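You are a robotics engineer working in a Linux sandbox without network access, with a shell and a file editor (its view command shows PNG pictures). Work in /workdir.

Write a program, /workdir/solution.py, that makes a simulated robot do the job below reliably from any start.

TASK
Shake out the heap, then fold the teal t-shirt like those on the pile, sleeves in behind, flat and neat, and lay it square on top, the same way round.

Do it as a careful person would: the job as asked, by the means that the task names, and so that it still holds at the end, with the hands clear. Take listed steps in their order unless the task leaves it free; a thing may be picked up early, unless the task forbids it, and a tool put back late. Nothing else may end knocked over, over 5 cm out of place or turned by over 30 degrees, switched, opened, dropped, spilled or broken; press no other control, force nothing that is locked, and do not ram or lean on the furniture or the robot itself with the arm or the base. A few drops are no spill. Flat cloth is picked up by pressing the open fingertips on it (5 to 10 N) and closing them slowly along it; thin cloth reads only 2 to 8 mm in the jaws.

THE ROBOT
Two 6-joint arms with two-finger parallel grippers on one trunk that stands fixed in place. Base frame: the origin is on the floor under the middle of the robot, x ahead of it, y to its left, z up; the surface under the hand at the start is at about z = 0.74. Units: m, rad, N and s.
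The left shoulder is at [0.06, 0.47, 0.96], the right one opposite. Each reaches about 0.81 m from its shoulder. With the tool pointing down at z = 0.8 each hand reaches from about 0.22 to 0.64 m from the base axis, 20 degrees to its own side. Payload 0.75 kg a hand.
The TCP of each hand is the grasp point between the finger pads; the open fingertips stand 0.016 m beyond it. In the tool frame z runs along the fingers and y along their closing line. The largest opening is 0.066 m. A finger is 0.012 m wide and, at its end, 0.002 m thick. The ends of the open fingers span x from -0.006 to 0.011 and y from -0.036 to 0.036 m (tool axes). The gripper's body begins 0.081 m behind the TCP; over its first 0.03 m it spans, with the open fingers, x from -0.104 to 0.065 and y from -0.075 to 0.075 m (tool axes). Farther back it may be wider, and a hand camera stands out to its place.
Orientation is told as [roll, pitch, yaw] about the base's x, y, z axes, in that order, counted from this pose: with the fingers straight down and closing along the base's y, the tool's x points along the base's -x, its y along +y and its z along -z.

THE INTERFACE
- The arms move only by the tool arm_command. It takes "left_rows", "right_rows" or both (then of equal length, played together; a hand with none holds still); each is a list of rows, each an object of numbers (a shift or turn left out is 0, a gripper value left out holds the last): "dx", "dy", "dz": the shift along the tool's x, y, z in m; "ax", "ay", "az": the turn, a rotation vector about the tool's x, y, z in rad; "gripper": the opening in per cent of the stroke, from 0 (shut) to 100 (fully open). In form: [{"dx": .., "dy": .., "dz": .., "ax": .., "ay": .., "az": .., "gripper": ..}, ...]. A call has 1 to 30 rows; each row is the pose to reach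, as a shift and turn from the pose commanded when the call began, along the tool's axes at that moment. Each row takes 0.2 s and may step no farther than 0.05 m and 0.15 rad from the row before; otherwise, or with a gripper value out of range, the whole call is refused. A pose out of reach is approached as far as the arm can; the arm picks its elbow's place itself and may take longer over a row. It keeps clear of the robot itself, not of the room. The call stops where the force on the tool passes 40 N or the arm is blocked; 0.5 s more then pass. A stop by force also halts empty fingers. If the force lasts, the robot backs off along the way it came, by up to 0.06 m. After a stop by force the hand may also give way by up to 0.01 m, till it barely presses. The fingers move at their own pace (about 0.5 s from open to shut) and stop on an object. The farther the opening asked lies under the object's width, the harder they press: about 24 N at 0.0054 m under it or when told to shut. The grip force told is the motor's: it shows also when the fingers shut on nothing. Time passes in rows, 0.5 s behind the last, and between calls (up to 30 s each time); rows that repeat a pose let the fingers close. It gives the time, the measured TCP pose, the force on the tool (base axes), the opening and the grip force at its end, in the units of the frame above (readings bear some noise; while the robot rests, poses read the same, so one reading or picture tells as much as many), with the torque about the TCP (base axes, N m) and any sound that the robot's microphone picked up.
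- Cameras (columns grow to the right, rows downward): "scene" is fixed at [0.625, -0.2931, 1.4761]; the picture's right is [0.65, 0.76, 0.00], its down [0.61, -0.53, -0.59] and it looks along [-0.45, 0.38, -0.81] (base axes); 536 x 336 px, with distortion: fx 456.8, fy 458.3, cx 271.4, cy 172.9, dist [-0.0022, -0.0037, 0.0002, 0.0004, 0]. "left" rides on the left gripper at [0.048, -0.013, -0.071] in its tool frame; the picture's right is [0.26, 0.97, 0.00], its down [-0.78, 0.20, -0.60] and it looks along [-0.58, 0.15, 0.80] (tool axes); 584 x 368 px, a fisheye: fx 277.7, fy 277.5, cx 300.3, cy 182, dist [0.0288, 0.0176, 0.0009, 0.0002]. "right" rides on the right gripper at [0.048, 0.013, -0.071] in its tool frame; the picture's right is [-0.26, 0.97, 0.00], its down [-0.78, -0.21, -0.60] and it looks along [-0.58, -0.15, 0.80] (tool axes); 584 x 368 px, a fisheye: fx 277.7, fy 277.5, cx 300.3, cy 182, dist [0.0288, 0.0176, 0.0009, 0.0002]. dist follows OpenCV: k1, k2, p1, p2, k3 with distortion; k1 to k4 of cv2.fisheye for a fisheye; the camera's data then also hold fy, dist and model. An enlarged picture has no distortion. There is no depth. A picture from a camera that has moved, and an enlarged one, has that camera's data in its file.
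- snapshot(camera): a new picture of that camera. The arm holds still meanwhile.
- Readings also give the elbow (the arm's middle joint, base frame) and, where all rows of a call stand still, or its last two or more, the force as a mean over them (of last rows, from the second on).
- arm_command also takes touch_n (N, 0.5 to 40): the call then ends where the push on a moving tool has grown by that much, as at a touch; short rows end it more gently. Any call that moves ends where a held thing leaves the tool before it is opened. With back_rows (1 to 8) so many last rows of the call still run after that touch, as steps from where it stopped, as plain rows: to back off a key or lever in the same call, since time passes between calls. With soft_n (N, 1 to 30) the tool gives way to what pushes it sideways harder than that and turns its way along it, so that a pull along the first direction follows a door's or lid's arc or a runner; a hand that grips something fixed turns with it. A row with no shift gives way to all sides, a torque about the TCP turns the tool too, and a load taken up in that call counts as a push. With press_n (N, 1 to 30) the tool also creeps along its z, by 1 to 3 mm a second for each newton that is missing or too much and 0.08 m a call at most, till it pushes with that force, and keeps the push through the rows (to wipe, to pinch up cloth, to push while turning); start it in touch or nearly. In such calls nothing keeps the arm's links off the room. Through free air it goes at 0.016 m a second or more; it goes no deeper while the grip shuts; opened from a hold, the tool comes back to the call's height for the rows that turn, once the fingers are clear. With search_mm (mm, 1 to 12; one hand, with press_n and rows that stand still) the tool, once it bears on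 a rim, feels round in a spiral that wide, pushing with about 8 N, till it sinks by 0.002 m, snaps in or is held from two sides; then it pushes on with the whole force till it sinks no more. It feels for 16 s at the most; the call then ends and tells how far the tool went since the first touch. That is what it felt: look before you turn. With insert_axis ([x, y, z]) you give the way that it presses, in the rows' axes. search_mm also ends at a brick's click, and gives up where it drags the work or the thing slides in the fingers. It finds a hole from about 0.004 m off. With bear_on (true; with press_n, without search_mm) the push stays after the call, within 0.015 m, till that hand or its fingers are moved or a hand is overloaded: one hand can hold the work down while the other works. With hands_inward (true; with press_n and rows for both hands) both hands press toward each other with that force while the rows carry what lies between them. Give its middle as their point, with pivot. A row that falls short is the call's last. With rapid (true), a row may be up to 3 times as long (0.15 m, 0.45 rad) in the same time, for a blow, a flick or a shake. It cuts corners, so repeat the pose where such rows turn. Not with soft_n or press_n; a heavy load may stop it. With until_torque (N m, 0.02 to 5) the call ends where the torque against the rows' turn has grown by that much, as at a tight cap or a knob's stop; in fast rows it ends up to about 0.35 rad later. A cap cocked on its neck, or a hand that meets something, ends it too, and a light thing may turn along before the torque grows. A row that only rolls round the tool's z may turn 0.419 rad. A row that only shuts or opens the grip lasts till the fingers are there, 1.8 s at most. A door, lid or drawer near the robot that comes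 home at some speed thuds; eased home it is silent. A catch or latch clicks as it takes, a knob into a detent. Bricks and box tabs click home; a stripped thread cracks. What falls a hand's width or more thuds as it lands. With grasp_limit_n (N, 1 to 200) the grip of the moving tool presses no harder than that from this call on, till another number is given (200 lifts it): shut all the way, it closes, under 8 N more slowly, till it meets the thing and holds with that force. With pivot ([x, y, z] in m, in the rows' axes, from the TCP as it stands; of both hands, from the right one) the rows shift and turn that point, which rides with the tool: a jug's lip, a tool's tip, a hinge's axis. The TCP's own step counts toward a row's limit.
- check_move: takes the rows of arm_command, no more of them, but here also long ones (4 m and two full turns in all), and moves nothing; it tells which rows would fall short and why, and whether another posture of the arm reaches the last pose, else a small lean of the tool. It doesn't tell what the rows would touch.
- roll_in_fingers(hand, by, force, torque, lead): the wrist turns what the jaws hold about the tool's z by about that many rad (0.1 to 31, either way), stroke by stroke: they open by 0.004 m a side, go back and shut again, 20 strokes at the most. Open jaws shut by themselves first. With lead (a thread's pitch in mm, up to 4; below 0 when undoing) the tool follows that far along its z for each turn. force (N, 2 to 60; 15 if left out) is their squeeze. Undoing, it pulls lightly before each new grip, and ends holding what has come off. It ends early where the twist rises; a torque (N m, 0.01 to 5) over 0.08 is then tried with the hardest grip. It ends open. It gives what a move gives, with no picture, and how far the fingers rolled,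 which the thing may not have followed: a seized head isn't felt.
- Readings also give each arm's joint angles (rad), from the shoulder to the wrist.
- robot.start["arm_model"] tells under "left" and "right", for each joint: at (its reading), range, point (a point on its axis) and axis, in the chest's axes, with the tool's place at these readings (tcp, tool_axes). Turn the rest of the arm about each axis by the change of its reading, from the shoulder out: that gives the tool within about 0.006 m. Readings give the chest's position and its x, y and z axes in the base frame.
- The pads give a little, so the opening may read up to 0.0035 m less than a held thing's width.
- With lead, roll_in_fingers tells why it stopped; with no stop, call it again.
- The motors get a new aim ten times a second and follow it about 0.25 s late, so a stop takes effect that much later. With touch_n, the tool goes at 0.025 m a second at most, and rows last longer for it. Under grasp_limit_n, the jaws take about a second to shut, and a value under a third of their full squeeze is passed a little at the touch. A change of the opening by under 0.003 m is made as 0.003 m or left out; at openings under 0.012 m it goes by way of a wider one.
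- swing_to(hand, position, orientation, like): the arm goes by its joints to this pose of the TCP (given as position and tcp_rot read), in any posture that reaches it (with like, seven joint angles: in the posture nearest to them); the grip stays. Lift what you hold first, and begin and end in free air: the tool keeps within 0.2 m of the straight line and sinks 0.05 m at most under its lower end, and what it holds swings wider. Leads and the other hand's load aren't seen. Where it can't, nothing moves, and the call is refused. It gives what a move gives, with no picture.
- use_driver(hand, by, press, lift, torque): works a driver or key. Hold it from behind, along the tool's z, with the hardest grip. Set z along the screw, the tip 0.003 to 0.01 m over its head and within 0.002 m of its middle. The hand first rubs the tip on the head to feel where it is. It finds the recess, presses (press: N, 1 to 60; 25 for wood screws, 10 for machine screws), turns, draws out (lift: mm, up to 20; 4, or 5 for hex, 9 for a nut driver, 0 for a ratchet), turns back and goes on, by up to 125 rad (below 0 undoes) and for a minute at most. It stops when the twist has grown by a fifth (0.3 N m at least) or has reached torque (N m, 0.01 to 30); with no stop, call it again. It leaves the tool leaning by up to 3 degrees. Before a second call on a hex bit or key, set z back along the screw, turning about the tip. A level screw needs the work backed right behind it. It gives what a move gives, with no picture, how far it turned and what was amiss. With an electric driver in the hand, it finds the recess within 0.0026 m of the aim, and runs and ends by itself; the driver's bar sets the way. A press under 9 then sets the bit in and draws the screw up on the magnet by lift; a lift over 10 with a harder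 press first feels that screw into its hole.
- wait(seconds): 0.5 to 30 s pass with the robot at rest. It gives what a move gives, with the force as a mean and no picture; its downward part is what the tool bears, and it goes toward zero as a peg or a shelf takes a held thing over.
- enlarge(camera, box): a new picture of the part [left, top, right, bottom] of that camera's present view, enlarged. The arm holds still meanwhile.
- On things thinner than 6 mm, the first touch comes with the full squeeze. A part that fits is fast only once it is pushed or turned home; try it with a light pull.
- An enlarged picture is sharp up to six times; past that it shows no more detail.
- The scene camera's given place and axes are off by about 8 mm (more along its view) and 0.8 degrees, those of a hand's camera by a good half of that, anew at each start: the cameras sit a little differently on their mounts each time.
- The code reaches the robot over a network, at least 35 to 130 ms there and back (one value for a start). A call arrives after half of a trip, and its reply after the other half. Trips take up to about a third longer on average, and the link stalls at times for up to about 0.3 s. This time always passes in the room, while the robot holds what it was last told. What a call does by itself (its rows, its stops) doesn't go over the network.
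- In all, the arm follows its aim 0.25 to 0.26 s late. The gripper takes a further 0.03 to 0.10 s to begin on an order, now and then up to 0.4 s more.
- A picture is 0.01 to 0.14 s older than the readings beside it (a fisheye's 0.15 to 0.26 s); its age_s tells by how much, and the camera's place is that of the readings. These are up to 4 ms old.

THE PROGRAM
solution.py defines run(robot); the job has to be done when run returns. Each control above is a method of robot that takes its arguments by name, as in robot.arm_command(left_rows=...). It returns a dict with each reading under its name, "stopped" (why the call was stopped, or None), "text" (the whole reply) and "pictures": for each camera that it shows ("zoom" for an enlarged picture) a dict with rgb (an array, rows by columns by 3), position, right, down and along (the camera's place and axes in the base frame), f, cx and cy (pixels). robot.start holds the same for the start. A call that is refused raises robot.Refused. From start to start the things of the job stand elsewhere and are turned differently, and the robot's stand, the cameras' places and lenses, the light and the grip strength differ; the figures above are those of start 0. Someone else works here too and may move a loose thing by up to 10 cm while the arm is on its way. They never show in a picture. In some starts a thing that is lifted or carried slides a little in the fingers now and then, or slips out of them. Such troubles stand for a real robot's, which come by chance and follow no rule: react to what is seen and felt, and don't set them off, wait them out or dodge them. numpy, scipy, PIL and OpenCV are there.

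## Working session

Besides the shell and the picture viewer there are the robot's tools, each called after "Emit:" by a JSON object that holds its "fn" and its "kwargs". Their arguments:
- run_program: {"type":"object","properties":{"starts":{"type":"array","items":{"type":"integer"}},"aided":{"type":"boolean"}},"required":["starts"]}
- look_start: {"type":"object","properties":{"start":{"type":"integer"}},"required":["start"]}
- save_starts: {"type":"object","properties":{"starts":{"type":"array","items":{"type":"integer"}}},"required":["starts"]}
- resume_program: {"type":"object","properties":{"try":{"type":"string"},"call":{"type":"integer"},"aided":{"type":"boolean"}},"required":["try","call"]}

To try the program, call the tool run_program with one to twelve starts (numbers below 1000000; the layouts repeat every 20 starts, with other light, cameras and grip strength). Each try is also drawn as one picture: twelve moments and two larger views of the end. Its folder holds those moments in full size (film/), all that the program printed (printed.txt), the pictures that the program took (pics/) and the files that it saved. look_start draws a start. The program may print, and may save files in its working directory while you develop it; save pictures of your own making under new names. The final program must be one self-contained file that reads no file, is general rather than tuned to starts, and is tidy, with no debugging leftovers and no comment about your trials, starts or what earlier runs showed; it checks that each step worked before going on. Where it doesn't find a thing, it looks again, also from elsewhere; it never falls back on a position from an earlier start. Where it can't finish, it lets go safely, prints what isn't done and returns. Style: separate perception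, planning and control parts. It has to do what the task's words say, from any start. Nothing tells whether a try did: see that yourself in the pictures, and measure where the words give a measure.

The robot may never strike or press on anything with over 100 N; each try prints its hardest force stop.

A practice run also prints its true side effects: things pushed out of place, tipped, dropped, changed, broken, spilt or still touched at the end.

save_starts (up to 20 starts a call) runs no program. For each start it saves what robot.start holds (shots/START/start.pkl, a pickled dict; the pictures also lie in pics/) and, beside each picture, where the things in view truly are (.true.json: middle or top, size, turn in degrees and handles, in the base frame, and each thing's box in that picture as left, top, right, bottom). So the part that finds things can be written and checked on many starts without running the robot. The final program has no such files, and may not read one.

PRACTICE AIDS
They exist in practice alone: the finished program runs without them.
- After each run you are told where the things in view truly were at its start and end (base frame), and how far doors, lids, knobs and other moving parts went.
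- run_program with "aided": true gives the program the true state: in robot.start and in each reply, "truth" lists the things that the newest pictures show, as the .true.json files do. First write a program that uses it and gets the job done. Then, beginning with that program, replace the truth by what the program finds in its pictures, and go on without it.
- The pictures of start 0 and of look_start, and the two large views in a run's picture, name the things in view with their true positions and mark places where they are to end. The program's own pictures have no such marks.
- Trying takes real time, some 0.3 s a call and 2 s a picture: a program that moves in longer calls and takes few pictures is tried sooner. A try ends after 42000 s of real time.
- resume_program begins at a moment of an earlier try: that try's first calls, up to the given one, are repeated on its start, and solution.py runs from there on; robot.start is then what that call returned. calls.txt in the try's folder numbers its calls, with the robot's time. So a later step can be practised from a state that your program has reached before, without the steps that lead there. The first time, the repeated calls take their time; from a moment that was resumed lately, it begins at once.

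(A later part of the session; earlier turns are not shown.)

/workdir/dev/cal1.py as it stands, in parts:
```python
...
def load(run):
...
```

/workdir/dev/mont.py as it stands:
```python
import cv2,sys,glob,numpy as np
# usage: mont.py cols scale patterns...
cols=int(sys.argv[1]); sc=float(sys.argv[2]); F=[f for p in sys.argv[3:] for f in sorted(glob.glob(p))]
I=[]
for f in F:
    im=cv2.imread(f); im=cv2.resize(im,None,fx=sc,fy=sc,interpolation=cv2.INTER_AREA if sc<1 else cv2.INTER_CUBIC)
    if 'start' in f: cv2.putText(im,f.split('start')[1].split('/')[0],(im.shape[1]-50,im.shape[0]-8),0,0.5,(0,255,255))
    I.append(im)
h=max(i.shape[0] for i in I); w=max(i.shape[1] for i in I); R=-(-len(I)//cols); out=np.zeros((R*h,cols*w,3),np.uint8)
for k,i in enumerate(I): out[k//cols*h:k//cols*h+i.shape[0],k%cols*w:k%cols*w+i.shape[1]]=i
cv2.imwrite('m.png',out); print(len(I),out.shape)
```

```bash
cd /workdir && cat dev/lib1.py dev/harness.py dev/b.sh dev/show.sh dev/ld.py; tail -60 dev/e.py
```

```text
PLAN=Grid((0.14,0.94),(-0.66,0.54),0.002)
def level_axes(hand,xy,yaw=None,height=0.0):
    lk=LINKAGE[hand]; rad=heading(np.array(xy)-lk.shoulder[:2])
    yaw=rad if yaw is None else rad+wrap(yaw-rad,np.pi)
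    for lean in np.arange(0,1.05,0.04):
        R=tool_axes(yaw,lean)
        if lk.reaches(above(xy,height),R): return R
def pinch(body,goals,width=0.05,depth=0.005,nclose=5,hover=0.10,level=0.0):
    body.travel({h:(above(xy,hover),R) for h,(xy,R) in goals.items()},{h:width for h in goals})
    body.move({h:[(above(xy,level-depth),R)] for h,(xy,R) in goals.items()})
    body.robot.note('down',[(body.arms[h].tip(),body.arms[h].force) for h in goals])
    body.send({h:[{'gripper':100*w/STROKE,'dz':0.0011*(i+1)} for i,w in enumerate(np.linspace(width,0,nclose+1)[1:])] for h in goals})
    body.robot.note('pinched',[(body.arms[h].tip(),body.arms[h].width) for h in goals])
def resume(robot,run,n):
    body,clear=restore(robot,run,n); eyes=Eyes(body); eyes.clear=clear; return body.robot,body,eyes
def closeup(body,eyes,tag,hands=HANDS,box=None):
    V=[]
    for h in hands:
        v=eyes.take(h); 
        c=v.project(np.array([[x,y,0.74] for x in box[:2] for y in box[2:]])); b=[int(max(0,c[:,0].min())),int(max(0,c[:,1].min())),int(min(584,c[:,0].max())),int(min(368,c[:,1].max()))]
        z=View(h,body.arms[h].joints,body.robot.enlarge(camera=h,box=b)['pictures']['zoom']); z.place(body.arms[h].offsets,body.arms[h].mount)
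        u,w=np.meshgrid(np.arange(z.rgb.shape[1]),np.arange(z.rgb.shape[0])); z.clear=cv2.remap(v.clear,v.project(z.position+z.rays(np.dstack([u,w]))@z.axes.T),None,cv2.INTER_NEAREST); z.clear[[0,-1]]=0; z.clear[:,[0,-1]]=0
        V.append(z)
    g=Grid(box[:2],box[2:],0.001); pickle.dump(([v.__dict__ for v in V],body.robot.truth),open(f'views_{body.robot.n:03d}_z{tag}.pkl','wb'))
    cv2.imwrite(f'zoom_{body.robot.n:03d}_{tag}.jpg',draw(mosaic(V,g),g,truth_pts(body.robot),text=tag)); return V
def teal_map(views,grid=PLAN,height=0.004):
    votes=0;tot=0
    for v in views:
        c,d,_=v.plan(grid,height); t=is_teal(c); w=is_wood(c); d=(d/300)**2
        votes=votes+t*d; tot=tot+(t+2*w)*d
    return votes>0.5*tot
def shirt_mask(views):
    m=PLAN.morph(teal_map(views),cv2.MORPH_OPEN,0.006); m=ndimage.binary_fill_holes(m); lab,n=ndimage.label(m)
    best=max(range(1,n+1),key=lambda i:(lab==i).sum()*(PLAN.xy[lab==i].mean(0)[1]<0.15))
    return lab==best
def look(body,eyes,tag,hands=HANDS,**k):
    body.travel({h:overlook(h) for h in hands},{h:STROKE for h in hands},rest=2); V=[eyes.take(h) for h in hands]
    m=shirt_mask(V); save_views(body.robot,V,tag,lines=[(PLAN.outline(m),(255,255,255))]); t=body.robot.shirt() or {}; body.robot.note(tag,'area',round(PLAN.area(m),4),[t.get(k) for k in ('own_corners','neck','lies_open','top_z')]); return V,m
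def inset(m,p,d=0.022):
    P=PLAN.xy[m]; near=P[np.linalg.norm(P-p,axis=1)<0.05]; return p+d*unit(near.mean(0)-p)
def shake(body,hands,amp=0.1,n=2):
    poses={}
    for h in hands:
        p,R=body.arms[h].goal; poses[h]=[(p+UP*dz,LINKAGE[h].lean_to_reach(p+UP*dz,R)) for dz in [-amp,-amp,0,0]*n]
    body.play(poses,rapid=True)
def radial(h,xy): return tool_axes(heading(np.array(xy)-LINKAGE[h].shoulder[:2]))
def pull(body,h,a,b,lift=0.05,yaw=None,width=0.04,end=0.015):
    a=np.array(a);b=np.array(b); Ra=level_axes(h,a,yaw); pinch(body,{h:(a,Ra)},width)
    body.move({h:[(above(a,lift),Ra),(above(b,lift),Ra),(above(b,end),Ra)]}); body.grip([h],0.04); body.move({h:[(above(b,0.1),None)]},0.3)
def stretch(body,most=0.12,force=4):
    a,b=[body.arms[h].goal for h in HANDS]; u=unit((a[0]-b[0])*[1,1,0]); rows={}
    for h,s in (('left',1),('right',-1)):
        d=body.arms[h].command[1].T@u*s*most/2; rows[h]=[dict(dx=float(d[0]*k/4),dy=float(d[1]*k/4),dz=float(d[2]*k/4)) for k in (1,2,3,4)]
    body.send(rows,touch_n=force)
    for h in HANDS: body.arms[h].guess_command()
    d=np.linalg.norm(body.arms['left'].tip()-body.arms['right'].tip()); body.robot.note('span',d); return d
def pair(d,yc,*keys,yaw=None):
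    return {h:[(above([x,yc+s*d/2],z),radial(h,[0.42,yc+s*d/2]) if yaw is None else tool_axes(yaw)) for x,z in keys] for h,s in(('left',1),('right',-1))}
def unpinch(body,goals,width=0.04,depth=0.003,n=4,level=0.0):
    body.move({h:[(above(xy,level-depth),R)] for h,(xy,R) in goals.items()},0.1)
    body.robot.note('set down',[(body.arms[h].tip(),body.arms[h].force) for h in goals])
    body.send({h:[{'gripper':100*w/STROKE,'dz':0.0011*((i+1)%2)} for i,w in enumerate(np.linspace(0,width,n+1)[1:])] for h in goals})
    body.move({h:[(above(xy,level+0.08),R)] for h,(xy,R) in goals.items()},0.2)
def stretch(body,most=0.12,force=4,pre=0.016):
    a,b=[body.arms[h].goal for h in HANDS]; u=unit((a[0]-b[0])*[1,1,0]); rows={}
    body.play({h:[(body.arms[h].goal[0]+u*s*pre/2,body.arms[h].goal[1])]*2 for h,s in (('left',1),('right',-1))})
    for h,s in (('left',1),('right',-1)):
        d=body.arms[h].command[1].T@u*s*most/2; rows[h]=[dict(dx=float(d[0]*k/4),dy=float(d[1]*k/4),dz=float(d[2]*k/4)) for k in (1,2,3,4)]
    body.send(rows,touch_n=force)
    for h in HANDS: body.arms[h].guess_command()
    d=np.linalg.norm(body.arms['left'].tip()-body.arms['right'].tip()); body.robot.note('span',d); return d
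def fold(body,moves,width=0.035,rise=0.9,speed=0.15,level=0.006,yaws={}):
    G={h:(np.array(a),level_axes(h,a,yaws.get(h))) for h,(a,b) in moves.items()}
    E={h:(np.array(b),level_axes(h,b,yaws.get(h))) for h,(a,b) in moves.items()}
    pinch(body,G,width,hover=0.06)
    P={}
    for h in moves:
        a,b=G[h][0],E[h][0]; rad=np.linalg.norm(b-a)/2
        P[h]=[(above((a+b)/2+(a-b)/2*np.cos(t),0.004+level*t/np.pi+rise*rad*np.sin(t)),G[h][1]@rot_about(rot_vector(G[h][1].T@E[h][1])*t/np.pi)) for t in np.linspace(0,np.pi,9)[1:-1]]
    body.move(P,speed); unpinch(body,E,width,level=level)
def foldunder(body,pts,out,yaws={},H=0.14,extra=0.015,width=0.035,taut=0.012,speed=0.15,tag='u'):
    out=np.array(out); G={h:(np.array(a),level_axes(h,a,yaws.get(h))) for h,a in pts.items()}
    pinch(body,G,width,hover=0.06)
    mid=np.mean([g[0] for g in G.values()],0); base={h:G[h][0]+unit(G[h][0]-mid)*taut/2 for h in G}
    body.move({h:[(above(base[h]-out*0.01,0.03),G[h][1]),(above(base[h]-out*H,H),G[h][1])] for h in G},speed,rest=1)
    body.robot.snapshot(camera='scene')
    body.move({h:[(above(base[h]-out*(H-0.04),H-0.03),G[h][1]),(above(base[h]-out*0.02,0.04),G[h][1]),(above(base[h]+out*extra,0.018),G[h][1])] for h in G},speed)
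    unpinch(body,{h:(base[h]+out*extra,level_axes(h,base[h]+out*extra,yaws.get(h))) for h in G},width,level=0.004)
def fold2(body,moves,axes,width=0.04,rise=1.15,speed=0.15,end=0.012):
    G={h:(np.array(a),axes[h][0]) for h,(a,b) in moves.items()}
    pinch(body,G,width,hover=0.06); P={}
    for h,(a,b) in moves.items():
        a,b=np.array(a),np.array(b); rad=np.linalg.norm(b-a)/2; R0,R1=axes[h]; tv=rot_vector(R0.T@R1)
        P[h]=[(above(a+(b-a)*s,end*s+rise*rad*z),R0@rot_about(tv*s)) for s,z in ((0.03,0.35),(0.2,0.8),(0.5,1.0),(0.8,0.65),(1,0))]
    body.move(P,speed,rest=1); body.robot.note('held',[(body.arms[h].tip(),body.arms[h].width) for h in moves])
    body.grip(moves,0.025); body.move({h:[(above(b,0.08),None)] for h,(a,b) in moves.items()})
def line(centre,ang,span,z,yaws):
    """ang: heading of the line from the right hand to the left, less 90 deg"""
    n=normal(direction(ang))
    return {h:(above(np.array(centre)+s*n*span/2,z),tool_axes(yaws[h]+ang)) for h,s in(('left',1),('right',-1))}
def lead(body,keys,yaws,speed=0.25,rest=0):
    L=[line(*k,yaws) for k in keys]; body.move({h:[l[h] for l in L] for h in HANDS},speed,rest=rest)
def take(body,pts,yaws,later=0.0,width=0.04,**k):
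    G={};Y={}
    for h,p in pts.items():
        p=np.array(p); _,Y[h],R=pinch_axes(h,above(p,0),nearest_turn(h,p,yaws[h],later)); G[h]=(p,R)
    body.robot.note('take',Y,[round(float(np.arccos(-g[1][2,2])),2) for g in G.values()])
    pinch(body,G,width,hover=0.06,**k); return Y
def put(body,pts,yaws,width=0.04,**k):
    unpinch(body,{h:(np.array(p[:2]),pinch_axes(h,above(p,0),yaws[h])[2]) for h,p in pts.items()},width,**k)


# ---- development harness ----
import os, pickle, time, json, traceback
np.set_printoptions(precision=3, suppress=True, linewidth=200)
class Rec:
    def __init__(s, robot, n0=0):
        s._r=robot; s.start=robot.start; s.Refused=robot.Refused; s.n=n0; s.f=open('log.txt','w'); s.clock=0; s.t0=time.time(); s.truth=robot.start.get('truth'); s.pf=open('log.pkl','wb')
    def __getattr__(s,name):
        def f(**k):
            t=time.time(); o=getattr(s._r,name)(**k); s.n+=1; s.clock=o.get('clock',s.clock)
            if o.get('truth'): s.truth=o['truth']
            hs=[h for h in HANDS if h+'_rows' in k]
            line=f"{s.n} {name} t={s.clock} real={time.time()-t:.0f} "+' '.join(f"{a}={v}" for a,v in k.items() if 'rows' not in a)+(f" STOP={o['stopped']}" if o.get('stopped') else '')
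            for h in hs: line+=f" | {h[0]} n={len(k[h+'_rows'])} {o[h+'_position']} F={o[h+'_wrist_force']} w={o[h+'_width']}"
            extra=[l for l in o['text'].split('\n') if not l.startswith(('clock','left_','right_','chest','left joints','right joints','taken'))]
            s.f.write(line+' '+' ; '.join(extra)+'\n'); s.f.flush()
            pickle.dump((s.n,name,k,{a:v for a,v in o.items() if a not in('pictures','text')}),s.pf); s.pf.flush()
            return o
        return f
    def note(s,*a): s.f.write('  # '+' '.join(str(x) for x in a)+'\n'); s.f.flush()
    def shirt(s):
        for t in s.truth or []:
            if t['name']=='teal t-shirt': return t
def checkpoint(obj,body):
    r=body.robot; body.robot=None
    pickle.dump({'arms':{h:{k:v for k,v in a.__dict__.items() if k!='linkage'} for h,a in body.arms.items()},'obj':obj,'tip':True},open(f'state_{r.n}.pkl','wb')); body.robot=r; r.note('checkpoint',r.n)
def restore(robot,run,n):
    d=pickle.load(open(f'/workdir/runs/{run}/state_{n}.pkl','rb')); body=Body.__new__(Body); body.robot=Rec(robot,n); body.arms={h:Arm(h) for h in HANDS}
    for h in HANDS: body.arms[h].__dict__.update(d['arms'][h])
    if not d.get('tip'):
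        for a in body.arms.values(): a.command,a.goal=[(p+TIP*R[:,2],R) for p,R in (a.command,a.goal)]
    return body,d['obj']
DG=Grid((0.14,0.94),(-0.68,0.52),0.002)
def mosaic(views,grid=DG,height=0.004):
    acc=0;w=0
    for v in views:
        c,d,_=v.plan(grid,height); d=(d/300)**4; acc=acc+c*d[...,None]; w=w+d
    return (acc/np.maximum(w,1e-9)[...,None]).astype(np.uint8)
def draw(rgb,grid=DG,pts=(),lines=(),text=''):
    im=np.ascontiguousarray(rgb[...,::-1])
    for x in np.arange(-1,1.2,0.1):
        r,c=np.round(grid.cells([x,x])).astype(int)
        if 0<=r<im.shape[0]: im[r,::8]=255; cv2.putText(im,'%.1f'%x,(0,r),0,0.35,(0,255,255))
        if 0<=c<im.shape[1]: im[::8,c]=255; cv2.putText(im,'%.1f'%x,(c,10),0,0.35,(0,255,255))
    for L,col in lines: cv2.polylines(im,[np.round(grid.cells(np.array(L)[:,:2])[:,::-1]).astype(np.int32)],True,col,1)
    for p,col in pts: cv2.circle(im,tuple(int(v) for v in grid.cells(np.array(p[:2]))[::-1]),4,col,1 if col!=(0,0,255) else 2)
    cv2.putText(im,text,(25,im.shape[0]-8),0,0.5,(255,255,255)); return im
def truth_pts(r):
    t=r.shirt()
    return [] if not t else [(p,c) for p,c in zip(t['own_corners']+[t['neck']],[(0,255,0),(0,255,0),(255,0,255),(255,0,255),(0,255,255)])]
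def save_views(r,views,tag,**k):
    pickle.dump(([v.__dict__ for v in views],r.truth),open(f'views_{r.n:03d}_{tag}.pkl','wb'))
    cv2.imwrite(f'top_{r.n:03d}_{tag}.jpg',draw(mosaic(views),pts=truth_pts(r)+k.get('pts',[]),lines=k.get('lines',()),text=f'{r.n} {tag}'))
def load_views(path):
    L,t=pickle.load(open(path,'rb')); out=[]
    for d in L: v=View.__new__(View); v.__dict__.update(d); out.append(v)
    return out,t
#!/bin/bash
cd /workdir; cat src/[0-9]*.py dev/harness.py "$1" > solution.py; python3 -m py_compile solution.py && echo built
cd /workdir; rm -f m.png; date; d=$(ls -d runs/* | tail -1); grep -v 'snapshot\|enlarge' $d/log.txt | cut -c1-${2:-200} | tail -${1:-30}
python3 - $d <<'P'
exec(open('/workdir/dev/ld.py').read())
import os
d=sys.argv[1]
for f in sorted(glob.glob(d+'/zoom_*.jpg')):
    im=cv2.imread(f); cv2.imwrite(f.replace('zoom_','enh_'),enhance(im[...,::-1],14,3)[...,::-1])
P
python3 dev/mont.py ${3:-3} 1 "$d/enh*" "$d/pics/*scene.png" "$d/side*"
import sys,glob
src=''.join(open(f).read() for f in sorted(glob.glob('/workdir/src/[0-9]*.py')))+open('/workdir/dev/harness.py').read()
exec(compile(src,'all','exec'))
def enhance(rgb,s=12,k=5):
    g=np.log(rgb[...,1].astype(np.float32)+rgb[...,2]+8); m=is_teal(rgb).astype(np.float32)
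    mean=cv2.GaussianBlur(g*m,(0,0),s)/(cv2.GaussianBlur(m,(0,0),s)+1e-3)
    e=np.clip(128+255*k*(g-mean)*0.5,0,255).astype(np.uint8)
    return np.where(m[...,None]>0,e[...,None],rgb)
def unpinch(body,goals,width=0.04,depth=0.003,n=4,level=0.0):
    body.move({h:[(above(xy,level-depth),R)] for h,(xy,R) in goals.items()},0.1)
    body.robot.note('set down',[(body.arms[h].tip(),body.arms[h].force) for h in goals])
    body.send({h:[{'gripper':100*w/STROKE,'dz':0.0011*((i+1)%2)} for i,w in enumerate(np.linspace(0,width,n+1)[1:])] for h in goals})
    body.move({h:[(above(xy,level+0.08),R)] for h,(xy,R) in goals.items()},0.2)
def stretch(body,most=0.12,force=4,pre=0.016):
    a,b=[body.arms[h].goal for h in HANDS]; u=unit((a[0]-b[0])*[1,1,0]); rows={}
    body.play({h:[(body.arms[h].goal[0]+u*s*pre/2,body.arms[h].goal[1])]*2 for h,s in (('left',1),('right',-1))})
    for h,s in (('left',1),('right',-1)):
        d=body.arms[h].command[1].T@u*s*most/2; rows[h]=[dict(dx=float(d[0]*k/4),dy=float(d[1]*k/4),dz=float(d[2]*k/4)) for k in (1,2,3,4)]
    body.send(rows,touch_n=force)
    for h in HANDS: body.arms[h].guess_command()
    d=np.linalg.norm(body.arms['left'].tip()-body.arms['right'].tip()); body.robot.note('span',d); return d
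def fold(body,moves,width=0.035,rise=0.9,speed=0.15,level=0.006,yaws={}):
    G={h:(np.array(a),level_axes(h,a,yaws.get(h))) for h,(a,b) in moves.items()}
    E={h:(np.array(b),level_axes(h,b,yaws.get(h))) for h,(a,b) in moves.items()}
    pinch(body,G,width,hover=0.06)
    P={}
    for h in moves:
        a,b=G[h][0],E[h][0]; rad=np.linalg.norm(b-a)/2
        P[h]=[(above((a+b)/2+(a-b)/2*np.cos(t),0.004+level*t/np.pi+rise*rad*np.sin(t)),G[h][1]@rot_about(rot_vector(G[h][1].T@E[h][1])*t/np.pi)) for t in np.linspace(0,np.pi,9)[1:-1]]
    body.move(P,speed); unpinch(body,E,width,level=level)
def foldunder(body,pts,out,yaws={},H=0.14,extra=0.015,width=0.035,taut=0.012,speed=0.15,tag='u'):
    out=np.array(out); G={h:(np.array(a),level_axes(h,a,yaws.get(h))) for h,a in pts.items()}
    pinch(body,G,width,hover=0.06)
    mid=np.mean([g[0] for g in G.values()],0); base={h:G[h][0]+unit(G[h][0]-mid)*taut/2 for h in G}
    body.move({h:[(above(base[h]-out*0.01,0.03),G[h][1]),(above(base[h]-out*H,H),G[h][1])] for h in G},speed,rest=1)
    body.robot.snapshot(camera='scene')
    body.move({h:[(above(base[h]-out*(H-0.04),H-0.03),G[h][1]),(above(base[h]-out*0.02,0.04),G[h][1]),(above(base[h]+out*extra,0.018),G[h][1])] for h in G},speed)
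    unpinch(body,{h:(base[h]+out*extra,level_axes(h,base[h]+out*extra,yaws.get(h))) for h in G},width,level=0.004)
def fold2(body,moves,axes,width=0.04,rise=1.15,speed=0.15,end=0.012):
    G={h:(np.array(a),axes[h][0]) for h,(a,b) in moves.items()}
    pinch(body,G,width,hover=0.06); P={}
    for h,(a,b) in moves.items():
        a,b=np.array(a),np.array(b); rad=np.linalg.norm(b-a)/2; R0,R1=axes[h]; tv=rot_vector(R0.T@R1)
        P[h]=[(above(a+(b-a)*s,end*s+rise*rad*z),R0@rot_about(tv*s)) for s,z in ((0.03,0.35),(0.2,0.8),(0.5,1.0),(0.8,0.65),(1,0))]
    body.move(P,speed,rest=1); body.robot.note('held',[(body.arms[h].tip(),body.arms[h].width) for h in moves])
    body.grip(moves,0.025); body.move({h:[(above(b,0.08),None)] for h,(a,b) in moves.items()})
def line(centre,ang,span,z,yaws):
    """ang: heading of the line from the right hand to the left, less 90 deg"""
    n=normal(direction(ang))
    return {h:(above(np.array(centre)+s*n*span/2,z),tool_axes(yaws[h]+ang)) for h,s in(('left',1),('right',-1))}
def lead(body,keys,yaws,speed=0.25,rest=0):
    L=[line(*k,yaws) for k in keys]; body.move({h:[l[h] for l in L] for h in HANDS},speed,rest=rest)
def take(body,pts,yaws,later=0.0,width=0.04,**k):
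    G={};Y={}
    for h,p in pts.items():
        p=np.array(p); _,Y[h],R=pinch_axes(h,above(p,0),nearest_turn(h,p,yaws[h],later)); G[h]=(p,R)
    body.robot.note('take',Y,[round(float(np.arccos(-g[1][2,2])),2) for g in G.values()])
    pinch(body,G,width,hover=0.06,**k); return Y
def put(body,pts,yaws,width=0.04,**k):
    unpinch(body,{h:(np.array(p[:2]),pinch_axes(h,above(p,0),yaws[h])[2]) for h,p in pts.items()},width,**k)
def run(robot):
    r,body,eyes=resume(robot,'010_start5',138); B=(0.18,0.72,-0.42,0.18)
    Y=take(body,{'left':(0.62,0.055),'right':(0.62,-0.18)},{'left':-1.0,'right':-0.3},1.5); d=0.245
    lead(body,[((0.6,-0.064),0,d,0.06),((0.45,-0.1),0.2,d,0.36),((0.39,-0.24),1.2,d,0.42),((0.39,-0.28),1.4,d,0.39)],Y,0.35,rest=1)
    lead(body,[((0.39,-0.27),1.45,d,0.33),((0.39,-0.15),1.5,d,0.21),((0.39,0.03),1.5,d,0.025)],Y,0.3)
    L=line((0.39,0.04),1.5,d,0,Y)
    put(body,{h:L[h][0] for h in HANDS},{h:Y[h]+1.5 for h in HANDS})
    V,m=look(body,eyes,'swap'); closeup(body,eyes,'swap',box=B); checkpoint(eyes.clear,body)
```

View /workdir/start0/pics/000_scene.png

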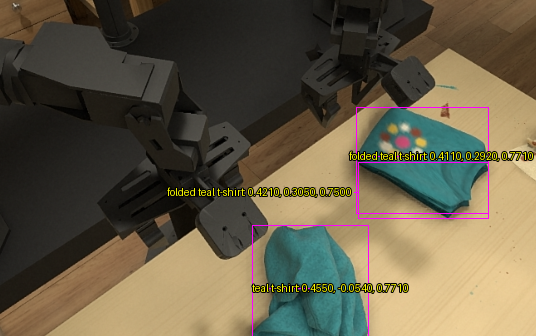

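```bash
cd /workdir && dev/show.sh 30; ls runs/023_start5 runs/023_start5/pics; cat shots/0/pics/*scene.true.json 2>/dev/null | head -80 || ls shots/0
```

```text
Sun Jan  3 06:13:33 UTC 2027
  # take {'left': np.float64(-1.0000000000000009), 'right': np.float64(-0.3000000000000009)} [0.65, 0.3]
139 arm_command t=226.9 real=2 rapid=True | l n=8 [0.6186, 0.0612, 0.8205] F=[-0.5, 0.9, 1.7] w=0.04 | r n=8 [0.6199, -0.1838, 0.8221] F=[-1.7, -1.7, 1.3] w=0.04 
140 arm_command t=228.0 real=4  | l n=2 [0.6219, 0.0588, 0.7615] F=[-4.3, 1.4, 4.1] w=0.04 | r n=2 [0.6222, -0.1818, 0.7622] F=[-2.4, -0.6, 3.0] w=0.04 
  # down [(array([0.627, 0.054, 0.747]), array([-4.3,  1.4,  4.1])), (array([ 0.625, -0.186,  0.744]), array([-2.4, -0.6,  3. ]))]
141 arm_command t=229.5 real=18  | l n=5 [0.6244, 0.0547, 0.7612] F=[-5.5, 2.8, 5.3] w=0.005 | r n=5 [0.6248, -0.1806, 0.762] F=[-6.0, -2.6, 7.5] w=0.0039 
  # pinched [(array([0.629, 0.049, 0.748]), 0.005), (array([ 0.628, -0.185,  0.744]), 0.0039)]
142 arm_command t=232.7 real=34 rapid=True | l n=12 [0.272, -0.2446, 1.1314] F=[-0.5, 6.2, -2.6] w=0.0031 | r n=12 [0.5108, -0.3066, 1.1445] F=[-4.0, -1.8, -3.3] w=0.0039 
143 arm_command t=235.1 real=29 rapid=True | l n=9 [0.2783, 0.0341, 0.7786] F=[2.6, -3.5, -1.5] w=0.0031 | r n=9 [0.512, 0.0174, 0.7828] F=[-1.0, 0.3, 1.6] w=0.0039 
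144 arm_command t=236.1 real=13  | l n=2 [0.2779, 0.039, 0.7616] F=[0.4, 0.0, 10.1] w=0.0031 | r n=2 [0.5142, 0.0273, 0.7588] F=[2.0, 2.3, 4.5] w=0.0039 
  # set down [(array([0.277, 0.042, 0.745]), array([ 0.4,  0. , 10.1])), (array([0.519, 0.032, 0.745]), array([2. , 2.3, 4.5]))]
145 arm_command t=237.5 real=18  | l n=4 [0.2783, 0.0383, 0.7595] F=[1.0, -1.8, 11.6] w=0.0398 | r n=4 [0.5169, 0.0254, 0.7591] F=[3.0, 3.8, 2.2] w=0.0398 
146 arm_command t=238.9 real=10  | l n=3 [0.2754, 0.0445, 0.8326] F=[0.1, 0.3, -1.6] w=0.0406 | r n=3 [0.5157, 0.0204, 0.8322] F=[3.7, 2.2, -1.0] w=0.04 
147 arm_command t=241.5 real=4 rapid=True | l n=10 [0.2946, 0.198, 1.4248] F=[0.1, 0.3, -2.6] w=0.0661 | r n=10 [0.2614, -0.208, 1.4112] F=[-1.7, -0.6, -3.8] w=0.0661 
  # swap area 0.1197 [[[0.514, -0.324, 0.748], [0.261, -0.278, 0.752], [0.233, 0.015, 0.734], [0.545, -0.052, 0.742]], [0.398, 0.095, 0.742], 0.81, 0.771]
  # checkpoint 153
1 (540, 1800, 3)
runs/023_start5:
calls.txt
enh_153_swap.jpg
film
film.png
log.pkl
log.txt
pics
printed.txt
solution.py
state_153.pkl
top_149_swap.jpg
views_149_swap.pkl
views_153_zswap.pkl
zoom_153_swap.jpg

runs/023_start5/pics:
171_zoom.json
171_zoom.png
182_left.json
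182_left.png
183_right.json
183_right.png
184_left.json
184_left.png
185_zoom.json
185_zoom.png
186_right.json
186_right.png
187_zoom.json
187_zoom.png
{"time_s": 0.0, "things": [{"name": "teal t-shirt", "centre": [0.455, -0.054, 0.771], "corners": [[0.348, -0.027, 0.778], [0.462, -0.175, 0.753], [0.583, -0.085, 0.744], [0.456, 0.035, 0.746]], "top_z": 0.837, "own_corners": [[0.464, -0.014, 0.741], [0.483, -0.064, 0.742], [0.467, -0.174, 0.741], [0.399, -0.017, 0.741]], "lies_open": 0.2, "neck": [0.455, -0.078, 0.783], "box": [252, 225, 368, 346]}, {"name": "folded teal t-shirt", "centre": [0.411, 0.292, 0.771], "size": [0.189, 0.229, 0.021], "yaw": -75.0, "tilt": 0, "foot_top_z": [0.761, 0.782], "box": [356, 107, 488, 213]}, {"name": "folded teal t-shirt", "centre": [0.421, 0.305, 0.75], "size": [0.189, 0.229, 0.021], "yaw": -78.0, "tilt": 0, "foot_top_z": [0.738, 0.762], "box": [358, 162, 488, 218]}]}
```

View /workdir/m.png

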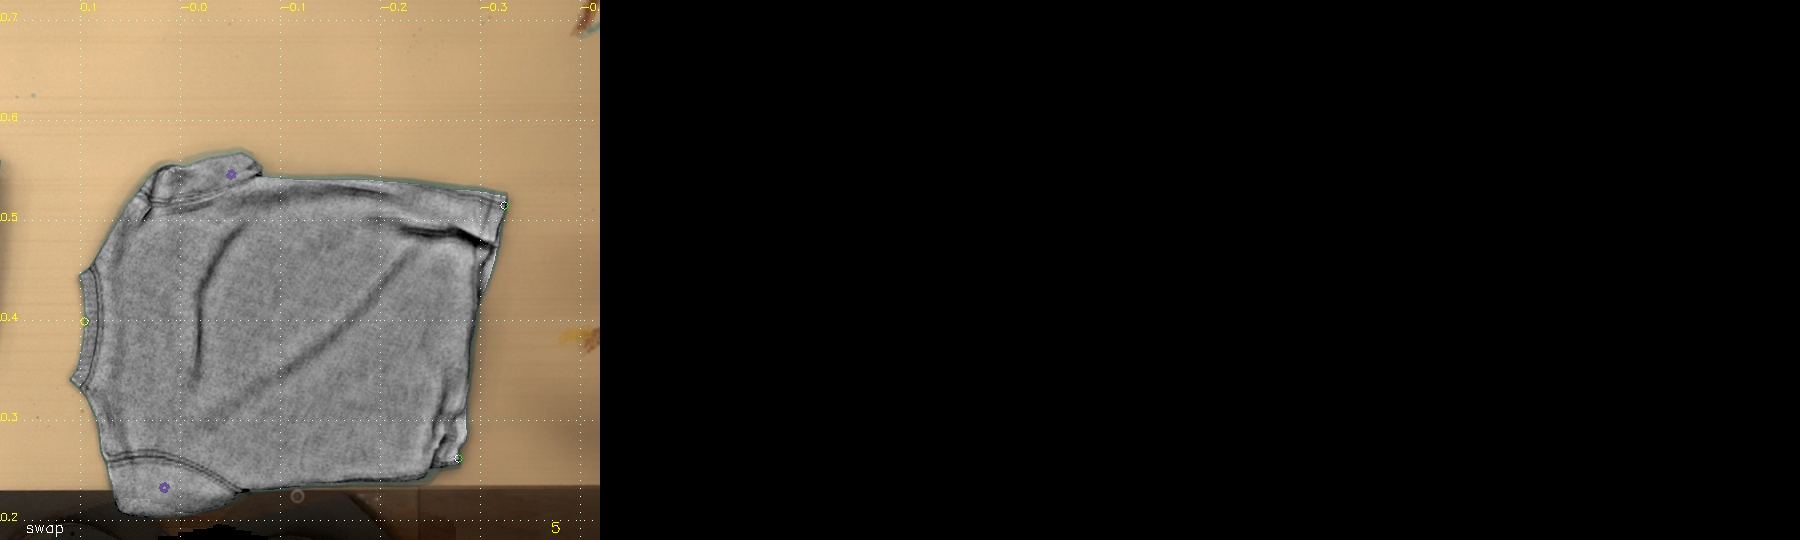

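```bash
cd /workdir && ls runs/018_start5 runs/015_start5 && tail -12 runs/018_start5/log.txt | cut -c1-250 && tail -12 runs/018_start5/solution.py && tail -12 runs/019_start5/solution.py && python3 dev/mont.py 4 1 "runs/011_start5/enh*" "runs/015_start5/enh*" "runs/018_start5/enh*" "runs/018_start5/pics/*scene.png" "runs/018_start5/top*" "runs/020_start5/enh*"; cat dev/mont.py
python3 - <<'P'
import json,numpy as np,glob
for s in range(20):
    t=json.load(open(glob.glob(f'/workdir/shots/{s}/pics/*scene.true.json')[0]))['things']
    p=[x for x in t if x['name'].startswith('folded')]
    if not p: print(s,'none'); continue
    p=max(p,key=lambda x:x['centre'][2]); c=np.array(p['centre'][:2]); th=np.radians(p['yaw']+90); u=np.array([np.cos(th),np.sin(th)]); v=np.array([-u[1],u[0]])
    NR=c-0.1145*u-0.0945*v; FR=c+0.1145*u-0.0945*v
    print(s,c,round(np.degrees(th)),'NR',NR.round(3),round(np.linalg.norm(NR-[0.06,-0.47]),3),'FR',FR.round(3),p['size'])
P
```

```text
runs/015_start5:
calls.txt
enh_166_f2.jpg
film
film.png
log.pkl
log.txt
pics
printed.txt
solution.py
state_166.pkl
top_162_f2.jpg
views_162_f2.pkl
views_166_zf2.pkl
zoom_166_f2.jpg

runs/018_start5:
calls.txt
enh_180_h.jpg
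film
film.png
log.pkl
log.txt
pics
printed.txt
solution.py
state_181.pkl
top_176_h.jpg
views_176_h.pkl
views_180_zh.pkl
zoom_180_h.jpg
172 arm_command t=262.4 real=15  | r n=1 [0.6075, -0.0741, 0.7832] F=[1.9, 2.1, 1.5] w=0.0403 
173 arm_command t=263.6 real=16  | r n=3 [0.6081, -0.0837, 0.8566] F=[-1.9, -0.1, -1.8] w=0.0403 
174 arm_command t=265.9 real=8 rapid=True | l n=9 [0.3018, 0.1887, 1.4131] F=[0.5, -1.1, -1.0] w=0.0655 | r n=9 [0.2713, -0.1929, 1.3969] F=[2.2, 1.6, 2.3] w=0.0661 
175 snapshot t=265.9 real=1 camera=left 
176 snapshot t=265.9 real=1 camera=right 
  # h area 0.0321 [[[0.688, -0.078, 0.771], [0.605, -0.061, 0.766], [0.598, -0.022, 0.754], [0.566, -0.114, 0.763]], [0.683, -0.059, 0.742], 0.24, 0.801]
177 snapshot t=265.9 real=1 camera=left 
178 enlarge t=265.9 real=1 camera=left box=[192, 128, 336, 258] 3.82 times; it has an f, cx and cy of its own
179 snapshot t=265.9 real=1 camera=right 
180 enlarge t=265.9 real=1 camera=right box=[264, 122, 414, 270] 3.62 times; it has an f, cx and cy of its own
181 snapshot t=265.9 real=0 camera=scene 
  # checkpoint 181
    for h,(a,b) in moves.items():
        a,b=np.array(a),np.array(b); rad=np.linalg.norm(b-a)/2; R0,R1=axes[h]; tv=rot_vector(R0.T@R1)
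        P[h]=[(above(a+(b-a)*s,end*s+rise*rad*z),R0@rot_about(tv*s)) for s,z in ((0.03,0.35),(0.2,0.8),(0.5,1.0),(0.8,0.65),(1,0))]
    body.move(P,speed,rest=1); body.robot.note('held',[(body.arms[h].tip(),body.arms[h].width) for h in moves])
    body.grip(moves,0.025); body.move({h:[(above(b,0.08),None)] for h,(a,b) in moves.items()})
def run(robot):
    r,body,eyes=resume(robot,'015_start5',166); B=(0.35,0.75,-0.27,0.13)
    a=np.array([0.272,-0.068]); R=tool_axes(0.0,0.0)
    pinch(body,{'right':(a,R)},0.066,hover=0.07)
    body.move({'right':[(above([x,-0.065],z),tool_axes(0,l)) for x,z,l in((0.285,0.06,0),(0.36,0.16,0),(0.46,0.19,0),(0.55,0.13,0),(0.615,0.05,0))]},0.15,rest=1); r.snapshot(camera='scene')
    body.grip(['right'],0.04); body.move({'right':[(body.arms['right'].goal[0]+[0.0,-0.01,0.08],None)]})
    V,m=look(body,eyes,'h'); closeup(body,eyes,'h',box=B); r.snapshot(camera='scene'); checkpoint(eyes.clear,body)
    body.grip(moves,0.025); body.move({h:[(above(b,0.08),None)] for h,(a,b) in moves.items()})
def run(robot):
    r,body,eyes=resume(robot,'018_start5',181); B=(0.3,0.7,0.07,0.47)
    a=np.array([0.497,-0.058]); R=level_axes('left',a,-1.45)
    pinch(body,{'left':(a,R)},0.055,hover=0.08,depth=-0.004)
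    body.move({'left':[(above([0.5,-0.056],0.04),R),(above([0.58,-0.04],0.17),R),(above([0.58,0.0],0.27),tool_axes(-1.5)),(above([0.56,0.1],0.32),tool_axes(-0.7))]},0.18,rest=1); r.snapshot(camera='scene')
    E=tool_axes(1.5)
    body.move({'left':[(above([0.58,0.2],0.32),tool_axes(0.4)),(above([0.585,0.27],0.30),E)]},0.18,rest=3); r.snapshot(camera='scene')
    body.move({'left':[(above([0.585,0.27],0.255),E),(above([0.53,0.274],0.22),E),(above([0.46,0.278],0.15),E)]},0.12); r.snapshot(camera='scene')
    body.move({'left':[(above([0.375,0.284],0.07),E)]},0.12,rest=1); r.snapshot(camera='scene')
    body.grip(['left'],0.04); body.move({'left':[(body.arms['left'].goal[0]+[-0.01,0,0.08],None)]})
    body.travel({h:overlook(h) for h in HANDS},{h:STROKE for h in HANDS},rest=2); closeup(body,eyes,'p',box=B); r.snapshot(camera='scene'); checkpoint(eyes.clear,body)
8 (1080, 2400, 3)
import cv2,sys,glob,numpy as np
# usage: mont.py cols scale patterns...
cols=int(sys.argv[1]); sc=float(sys.argv[2]); F=[f for p in sys.argv[3:] for f in sorted(glob.glob(p))]
I=[]
for f in F:
    im=cv2.imread(f); im=cv2.resize(im,None,fx=sc,fy=sc,interpolation=cv2.INTER_AREA if sc<1 else cv2.INTER_CUBIC)
    if 'start' in f: cv2.putText(im,f.split('start')[1].split('/')[0],(im.shape[1]-50,im.shape[0]-8),0,0.5,(0,255,255))
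    I.append(im)
h=max(i.shape[0] for i in I); w=max(i.shape[1] for i in I); R=-(-len(I)//cols); out=np.zeros((R*h,cols*w,3),np.uint8)
for k,i in enumerate(I): out[k//cols*h:k//cols*h+i.shape[0],k%cols*w:k%cols*w+i.shape[1]]=i
cv2.imwrite('m.png',out); print(len(I),out.shape)
0 [0.411 0.292] 15 NR [0.325 0.171] 0.694 FR [0.546 0.23 ] [0.189, 0.229, 0.021]
1 [0.454 0.253] 8 NR [0.354 0.143] 0.68 FR [0.581 0.175] [0.189, 0.229, 0.021]
2 [0.479 0.263] -17 NR [0.342 0.206] 0.733 FR [0.561 0.139] [0.189, 0.229, 0.021]
3 [0.474 0.243] 25 NR [0.41  0.109] 0.677 FR [0.618 0.206] [0.189, 0.229, 0.021]
4 [0.432 0.277] 19 NR [0.355 0.15 ] 0.687 FR [0.571 0.225] [0.189, 0.229, 0.021]
5 [0.475 0.277] -4 NR [0.354 0.191] 0.723 FR [0.583 0.175] [0.189, 0.229, 0.021]
6 [0.469 0.288] -3 NR [0.35 0.2 ] 0.73 FR [0.578 0.188] [0.189, 0.229, 0.021]
7 [0.422 0.251] -11 NR [0.292 0.18 ] 0.69 FR [0.516 0.136] [0.189, 0.229, 0.021]
8 [0.437 0.271] -14 NR [0.303 0.207] 0.719 FR [0.525 0.152] [0.189, 0.229, 0.021]
9 [0.392 0.261] 5 NR [0.286 0.157] 0.666 FR [0.514 0.177] [0.189, 0.229, 0.021]
10 [0.453 0.283] 31 NR [0.404 0.143] 0.703 FR [0.6   0.261] [0.189, 0.229, 0.021]
11 [0.416 0.291] 13 NR [0.326 0.173] 0.696 FR [0.549 0.225] [0.189, 0.229, 0.021]
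12 [0.446 0.287] -4 NR [0.325 0.201] 0.721 FR [0.554 0.185] [0.189, 0.229, 0.021]
13 [0.429 0.278] -15 NR [0.294 0.216] 0.725 FR [0.515 0.157] [0.189, 0.229, 0.021]
14 [0.411 0.252] 8 NR [0.311 0.142] 0.662 FR [0.538 0.174] [0.189, 0.229, 0.021]
15 [0.473 0.252] -16 NR [0.337 0.193] 0.718 FR [0.557 0.13 ] [0.189, 0.229, 0.021]
16 [0.426 0.275] -22 NR [0.284 0.23 ] 0.735 FR [0.497 0.144] [0.189, 0.229, 0.021]
17 [0.477 0.297] -9 NR [0.349 0.222] 0.75 FR [0.575 0.186] [0.189, 0.229, 0.021]
18 [0.454 0.284] 25 NR [0.39 0.15] 0.702 FR [0.598 0.247] [0.189, 0.229, 0.021]
19 [0.475 0.303] 0 NR [0.36  0.208] 0.742 FR [0.59  0.208] [0.189, 0.229, 0.021]
```

View /workdir/m.png

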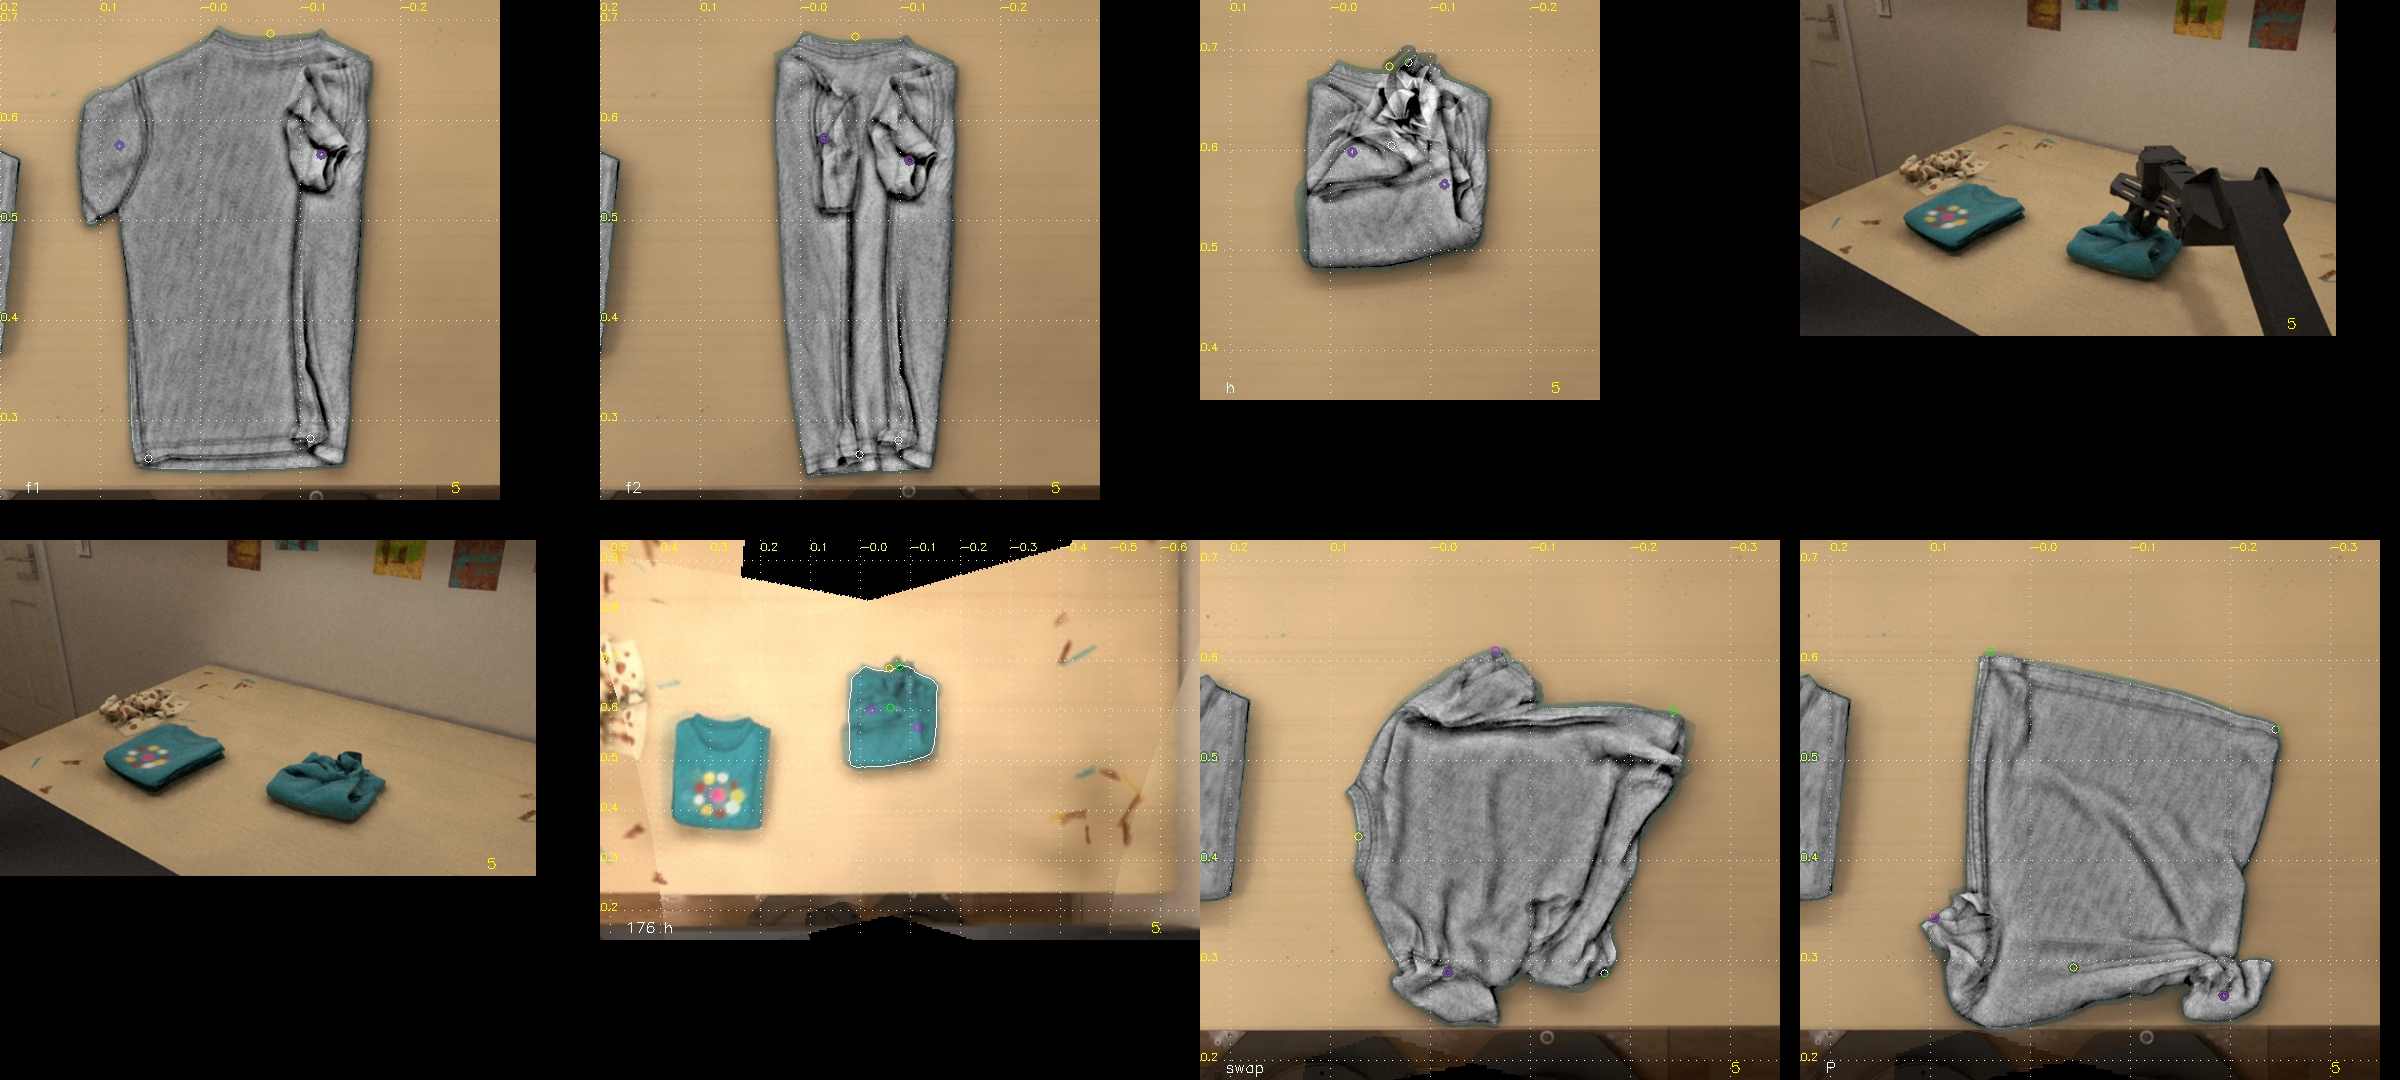

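```bash
cd /workdir && ls runs/00[789]_start5 runs/010_start5 runs/02[12]_start5 | grep -v 'pkl\|txt\|py$\|film\|pics'; tail -14 runs/009_start5/solution.py; tail -12 runs/021_start5/solution.py;  python3 dev/mont.py 4 1 "runs/009_start5/top*" "runs/010_start5/top*" "runs/021_start5/enh*" "runs/022_start5/enh*"
```

```text
runs/007_start5:
top_088_side.jpg
zoom_092_side.jpg

runs/008_start5:
top_101_p1.jpg

runs/009_start5:
top_115_hem.jpg
zoom_119_hem.jpg

runs/010_start5:
top_134_sh.jpg
zoom_138_sh.jpg

runs/021_start5:
enh_160_P.jpg
top_156_P.jpg
zoom_160_P.jpg

runs/022_start5:
    for h in HANDS: body.arms[h].guess_command()
    d=np.linalg.norm(body.arms['left'].tip()-body.arms['right'].tip()); body.robot.note('span',d); return d
def pair(d,yc,*keys,yaw=None):
    return {h:[(above([x,yc+s*d/2],z),radial(h,[0.42,yc+s*d/2]) if yaw is None else tool_axes(yaw)) for x,z in keys] for h,s in(('left',1),('right',-1))}
def run(robot):
    r,body,eyes=resume(robot,'007_start5',92); r.n=101
    body.read(r.wait(seconds=0.5))
    for h in HANDS: body.arms[h].guess_command()
    a=np.array([0.365,0.07]); b=np.array([0.555,0.06])
    body.travel({'left':(above(b,0.1),level_axes('left',b))},{'left':0.04})
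    pinch(body,{'left':(b,level_axes('left',b)),'right':(a,tool_axes(1.1,0.6))},0.04)
    body.move(pair(0.21,-0.05,(0.42,0.48)),0.4); d=stretch(body,0.14); shake(body,HANDS,n=1); r.snapshot(camera='scene'); r.note(r.shirt()['own_corners'])
    body.move(pair(d,-0.05,(0.6,0.42),(0.6,0.37),(0.28,0.02)),0.3); body.grip(HANDS,STROKE)
    V,m=look(body,eyes,'hem'); closeup(body,eyes,'hem',box=(0.2,0.8,-0.35,0.25)); checkpoint(eyes.clear,body)
    L=[line(*k,yaws) for k in keys]; body.move({h:[l[h] for l in L] for h in HANDS},speed,rest=rest)
def run(robot):
    r,body,eyes=resume(robot,'010_start5',138); B=(0.18,0.72,-0.35,0.23)
    a=np.array([0.62,0.055]); b=np.array([0.62,-0.18])
    pinch(body,{'left':(a,level_axes('left',a,-0.8)),'right':(b,level_axes('right',b,0.8))},0.04,hover=0.06)
    Y={'left':-0.8,'right':0.8}; d=0.24; c=-0.06
    lead(body,[((0.6,c),0,d,0.06),((0.48,c),0,d,0.30),((0.5,c),0,d,0.44)],Y,0.3); d=stretch(body,0.08)-0.005; shake(body,HANDS,n=1)
    lead(body,[((0.67,c),0,d,0.42),((0.68,c),0,d,0.38),((0.58,c),0,d,0.31),((0.37,c),0,d,0.135)],Y,0.3); r.snapshot(camera='scene'); checkpoint(eyes.clear,body)
    lead(body,[((0.36,c),0,d-0.01,0.11),((0.345,c),0,d-0.06,0.08),((0.33,c),0,d-0.09,0.05)],Y,0.1); r.snapshot(camera='scene')
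    lead(body,[((0.31,c),0,d-0.06,0.03),((0.29,c),0,d,0.02)],Y,0.1)
    unpinch(body,{h:(p[:2],R) for h,(p,R) in line((0.28,c),0,d,0,Y).items()},0.04)
    V,m=look(body,eyes,'P'); closeup(body,eyes,'P',box=B); checkpoint(eyes.clear,body)
3 (540, 2400, 3)
```

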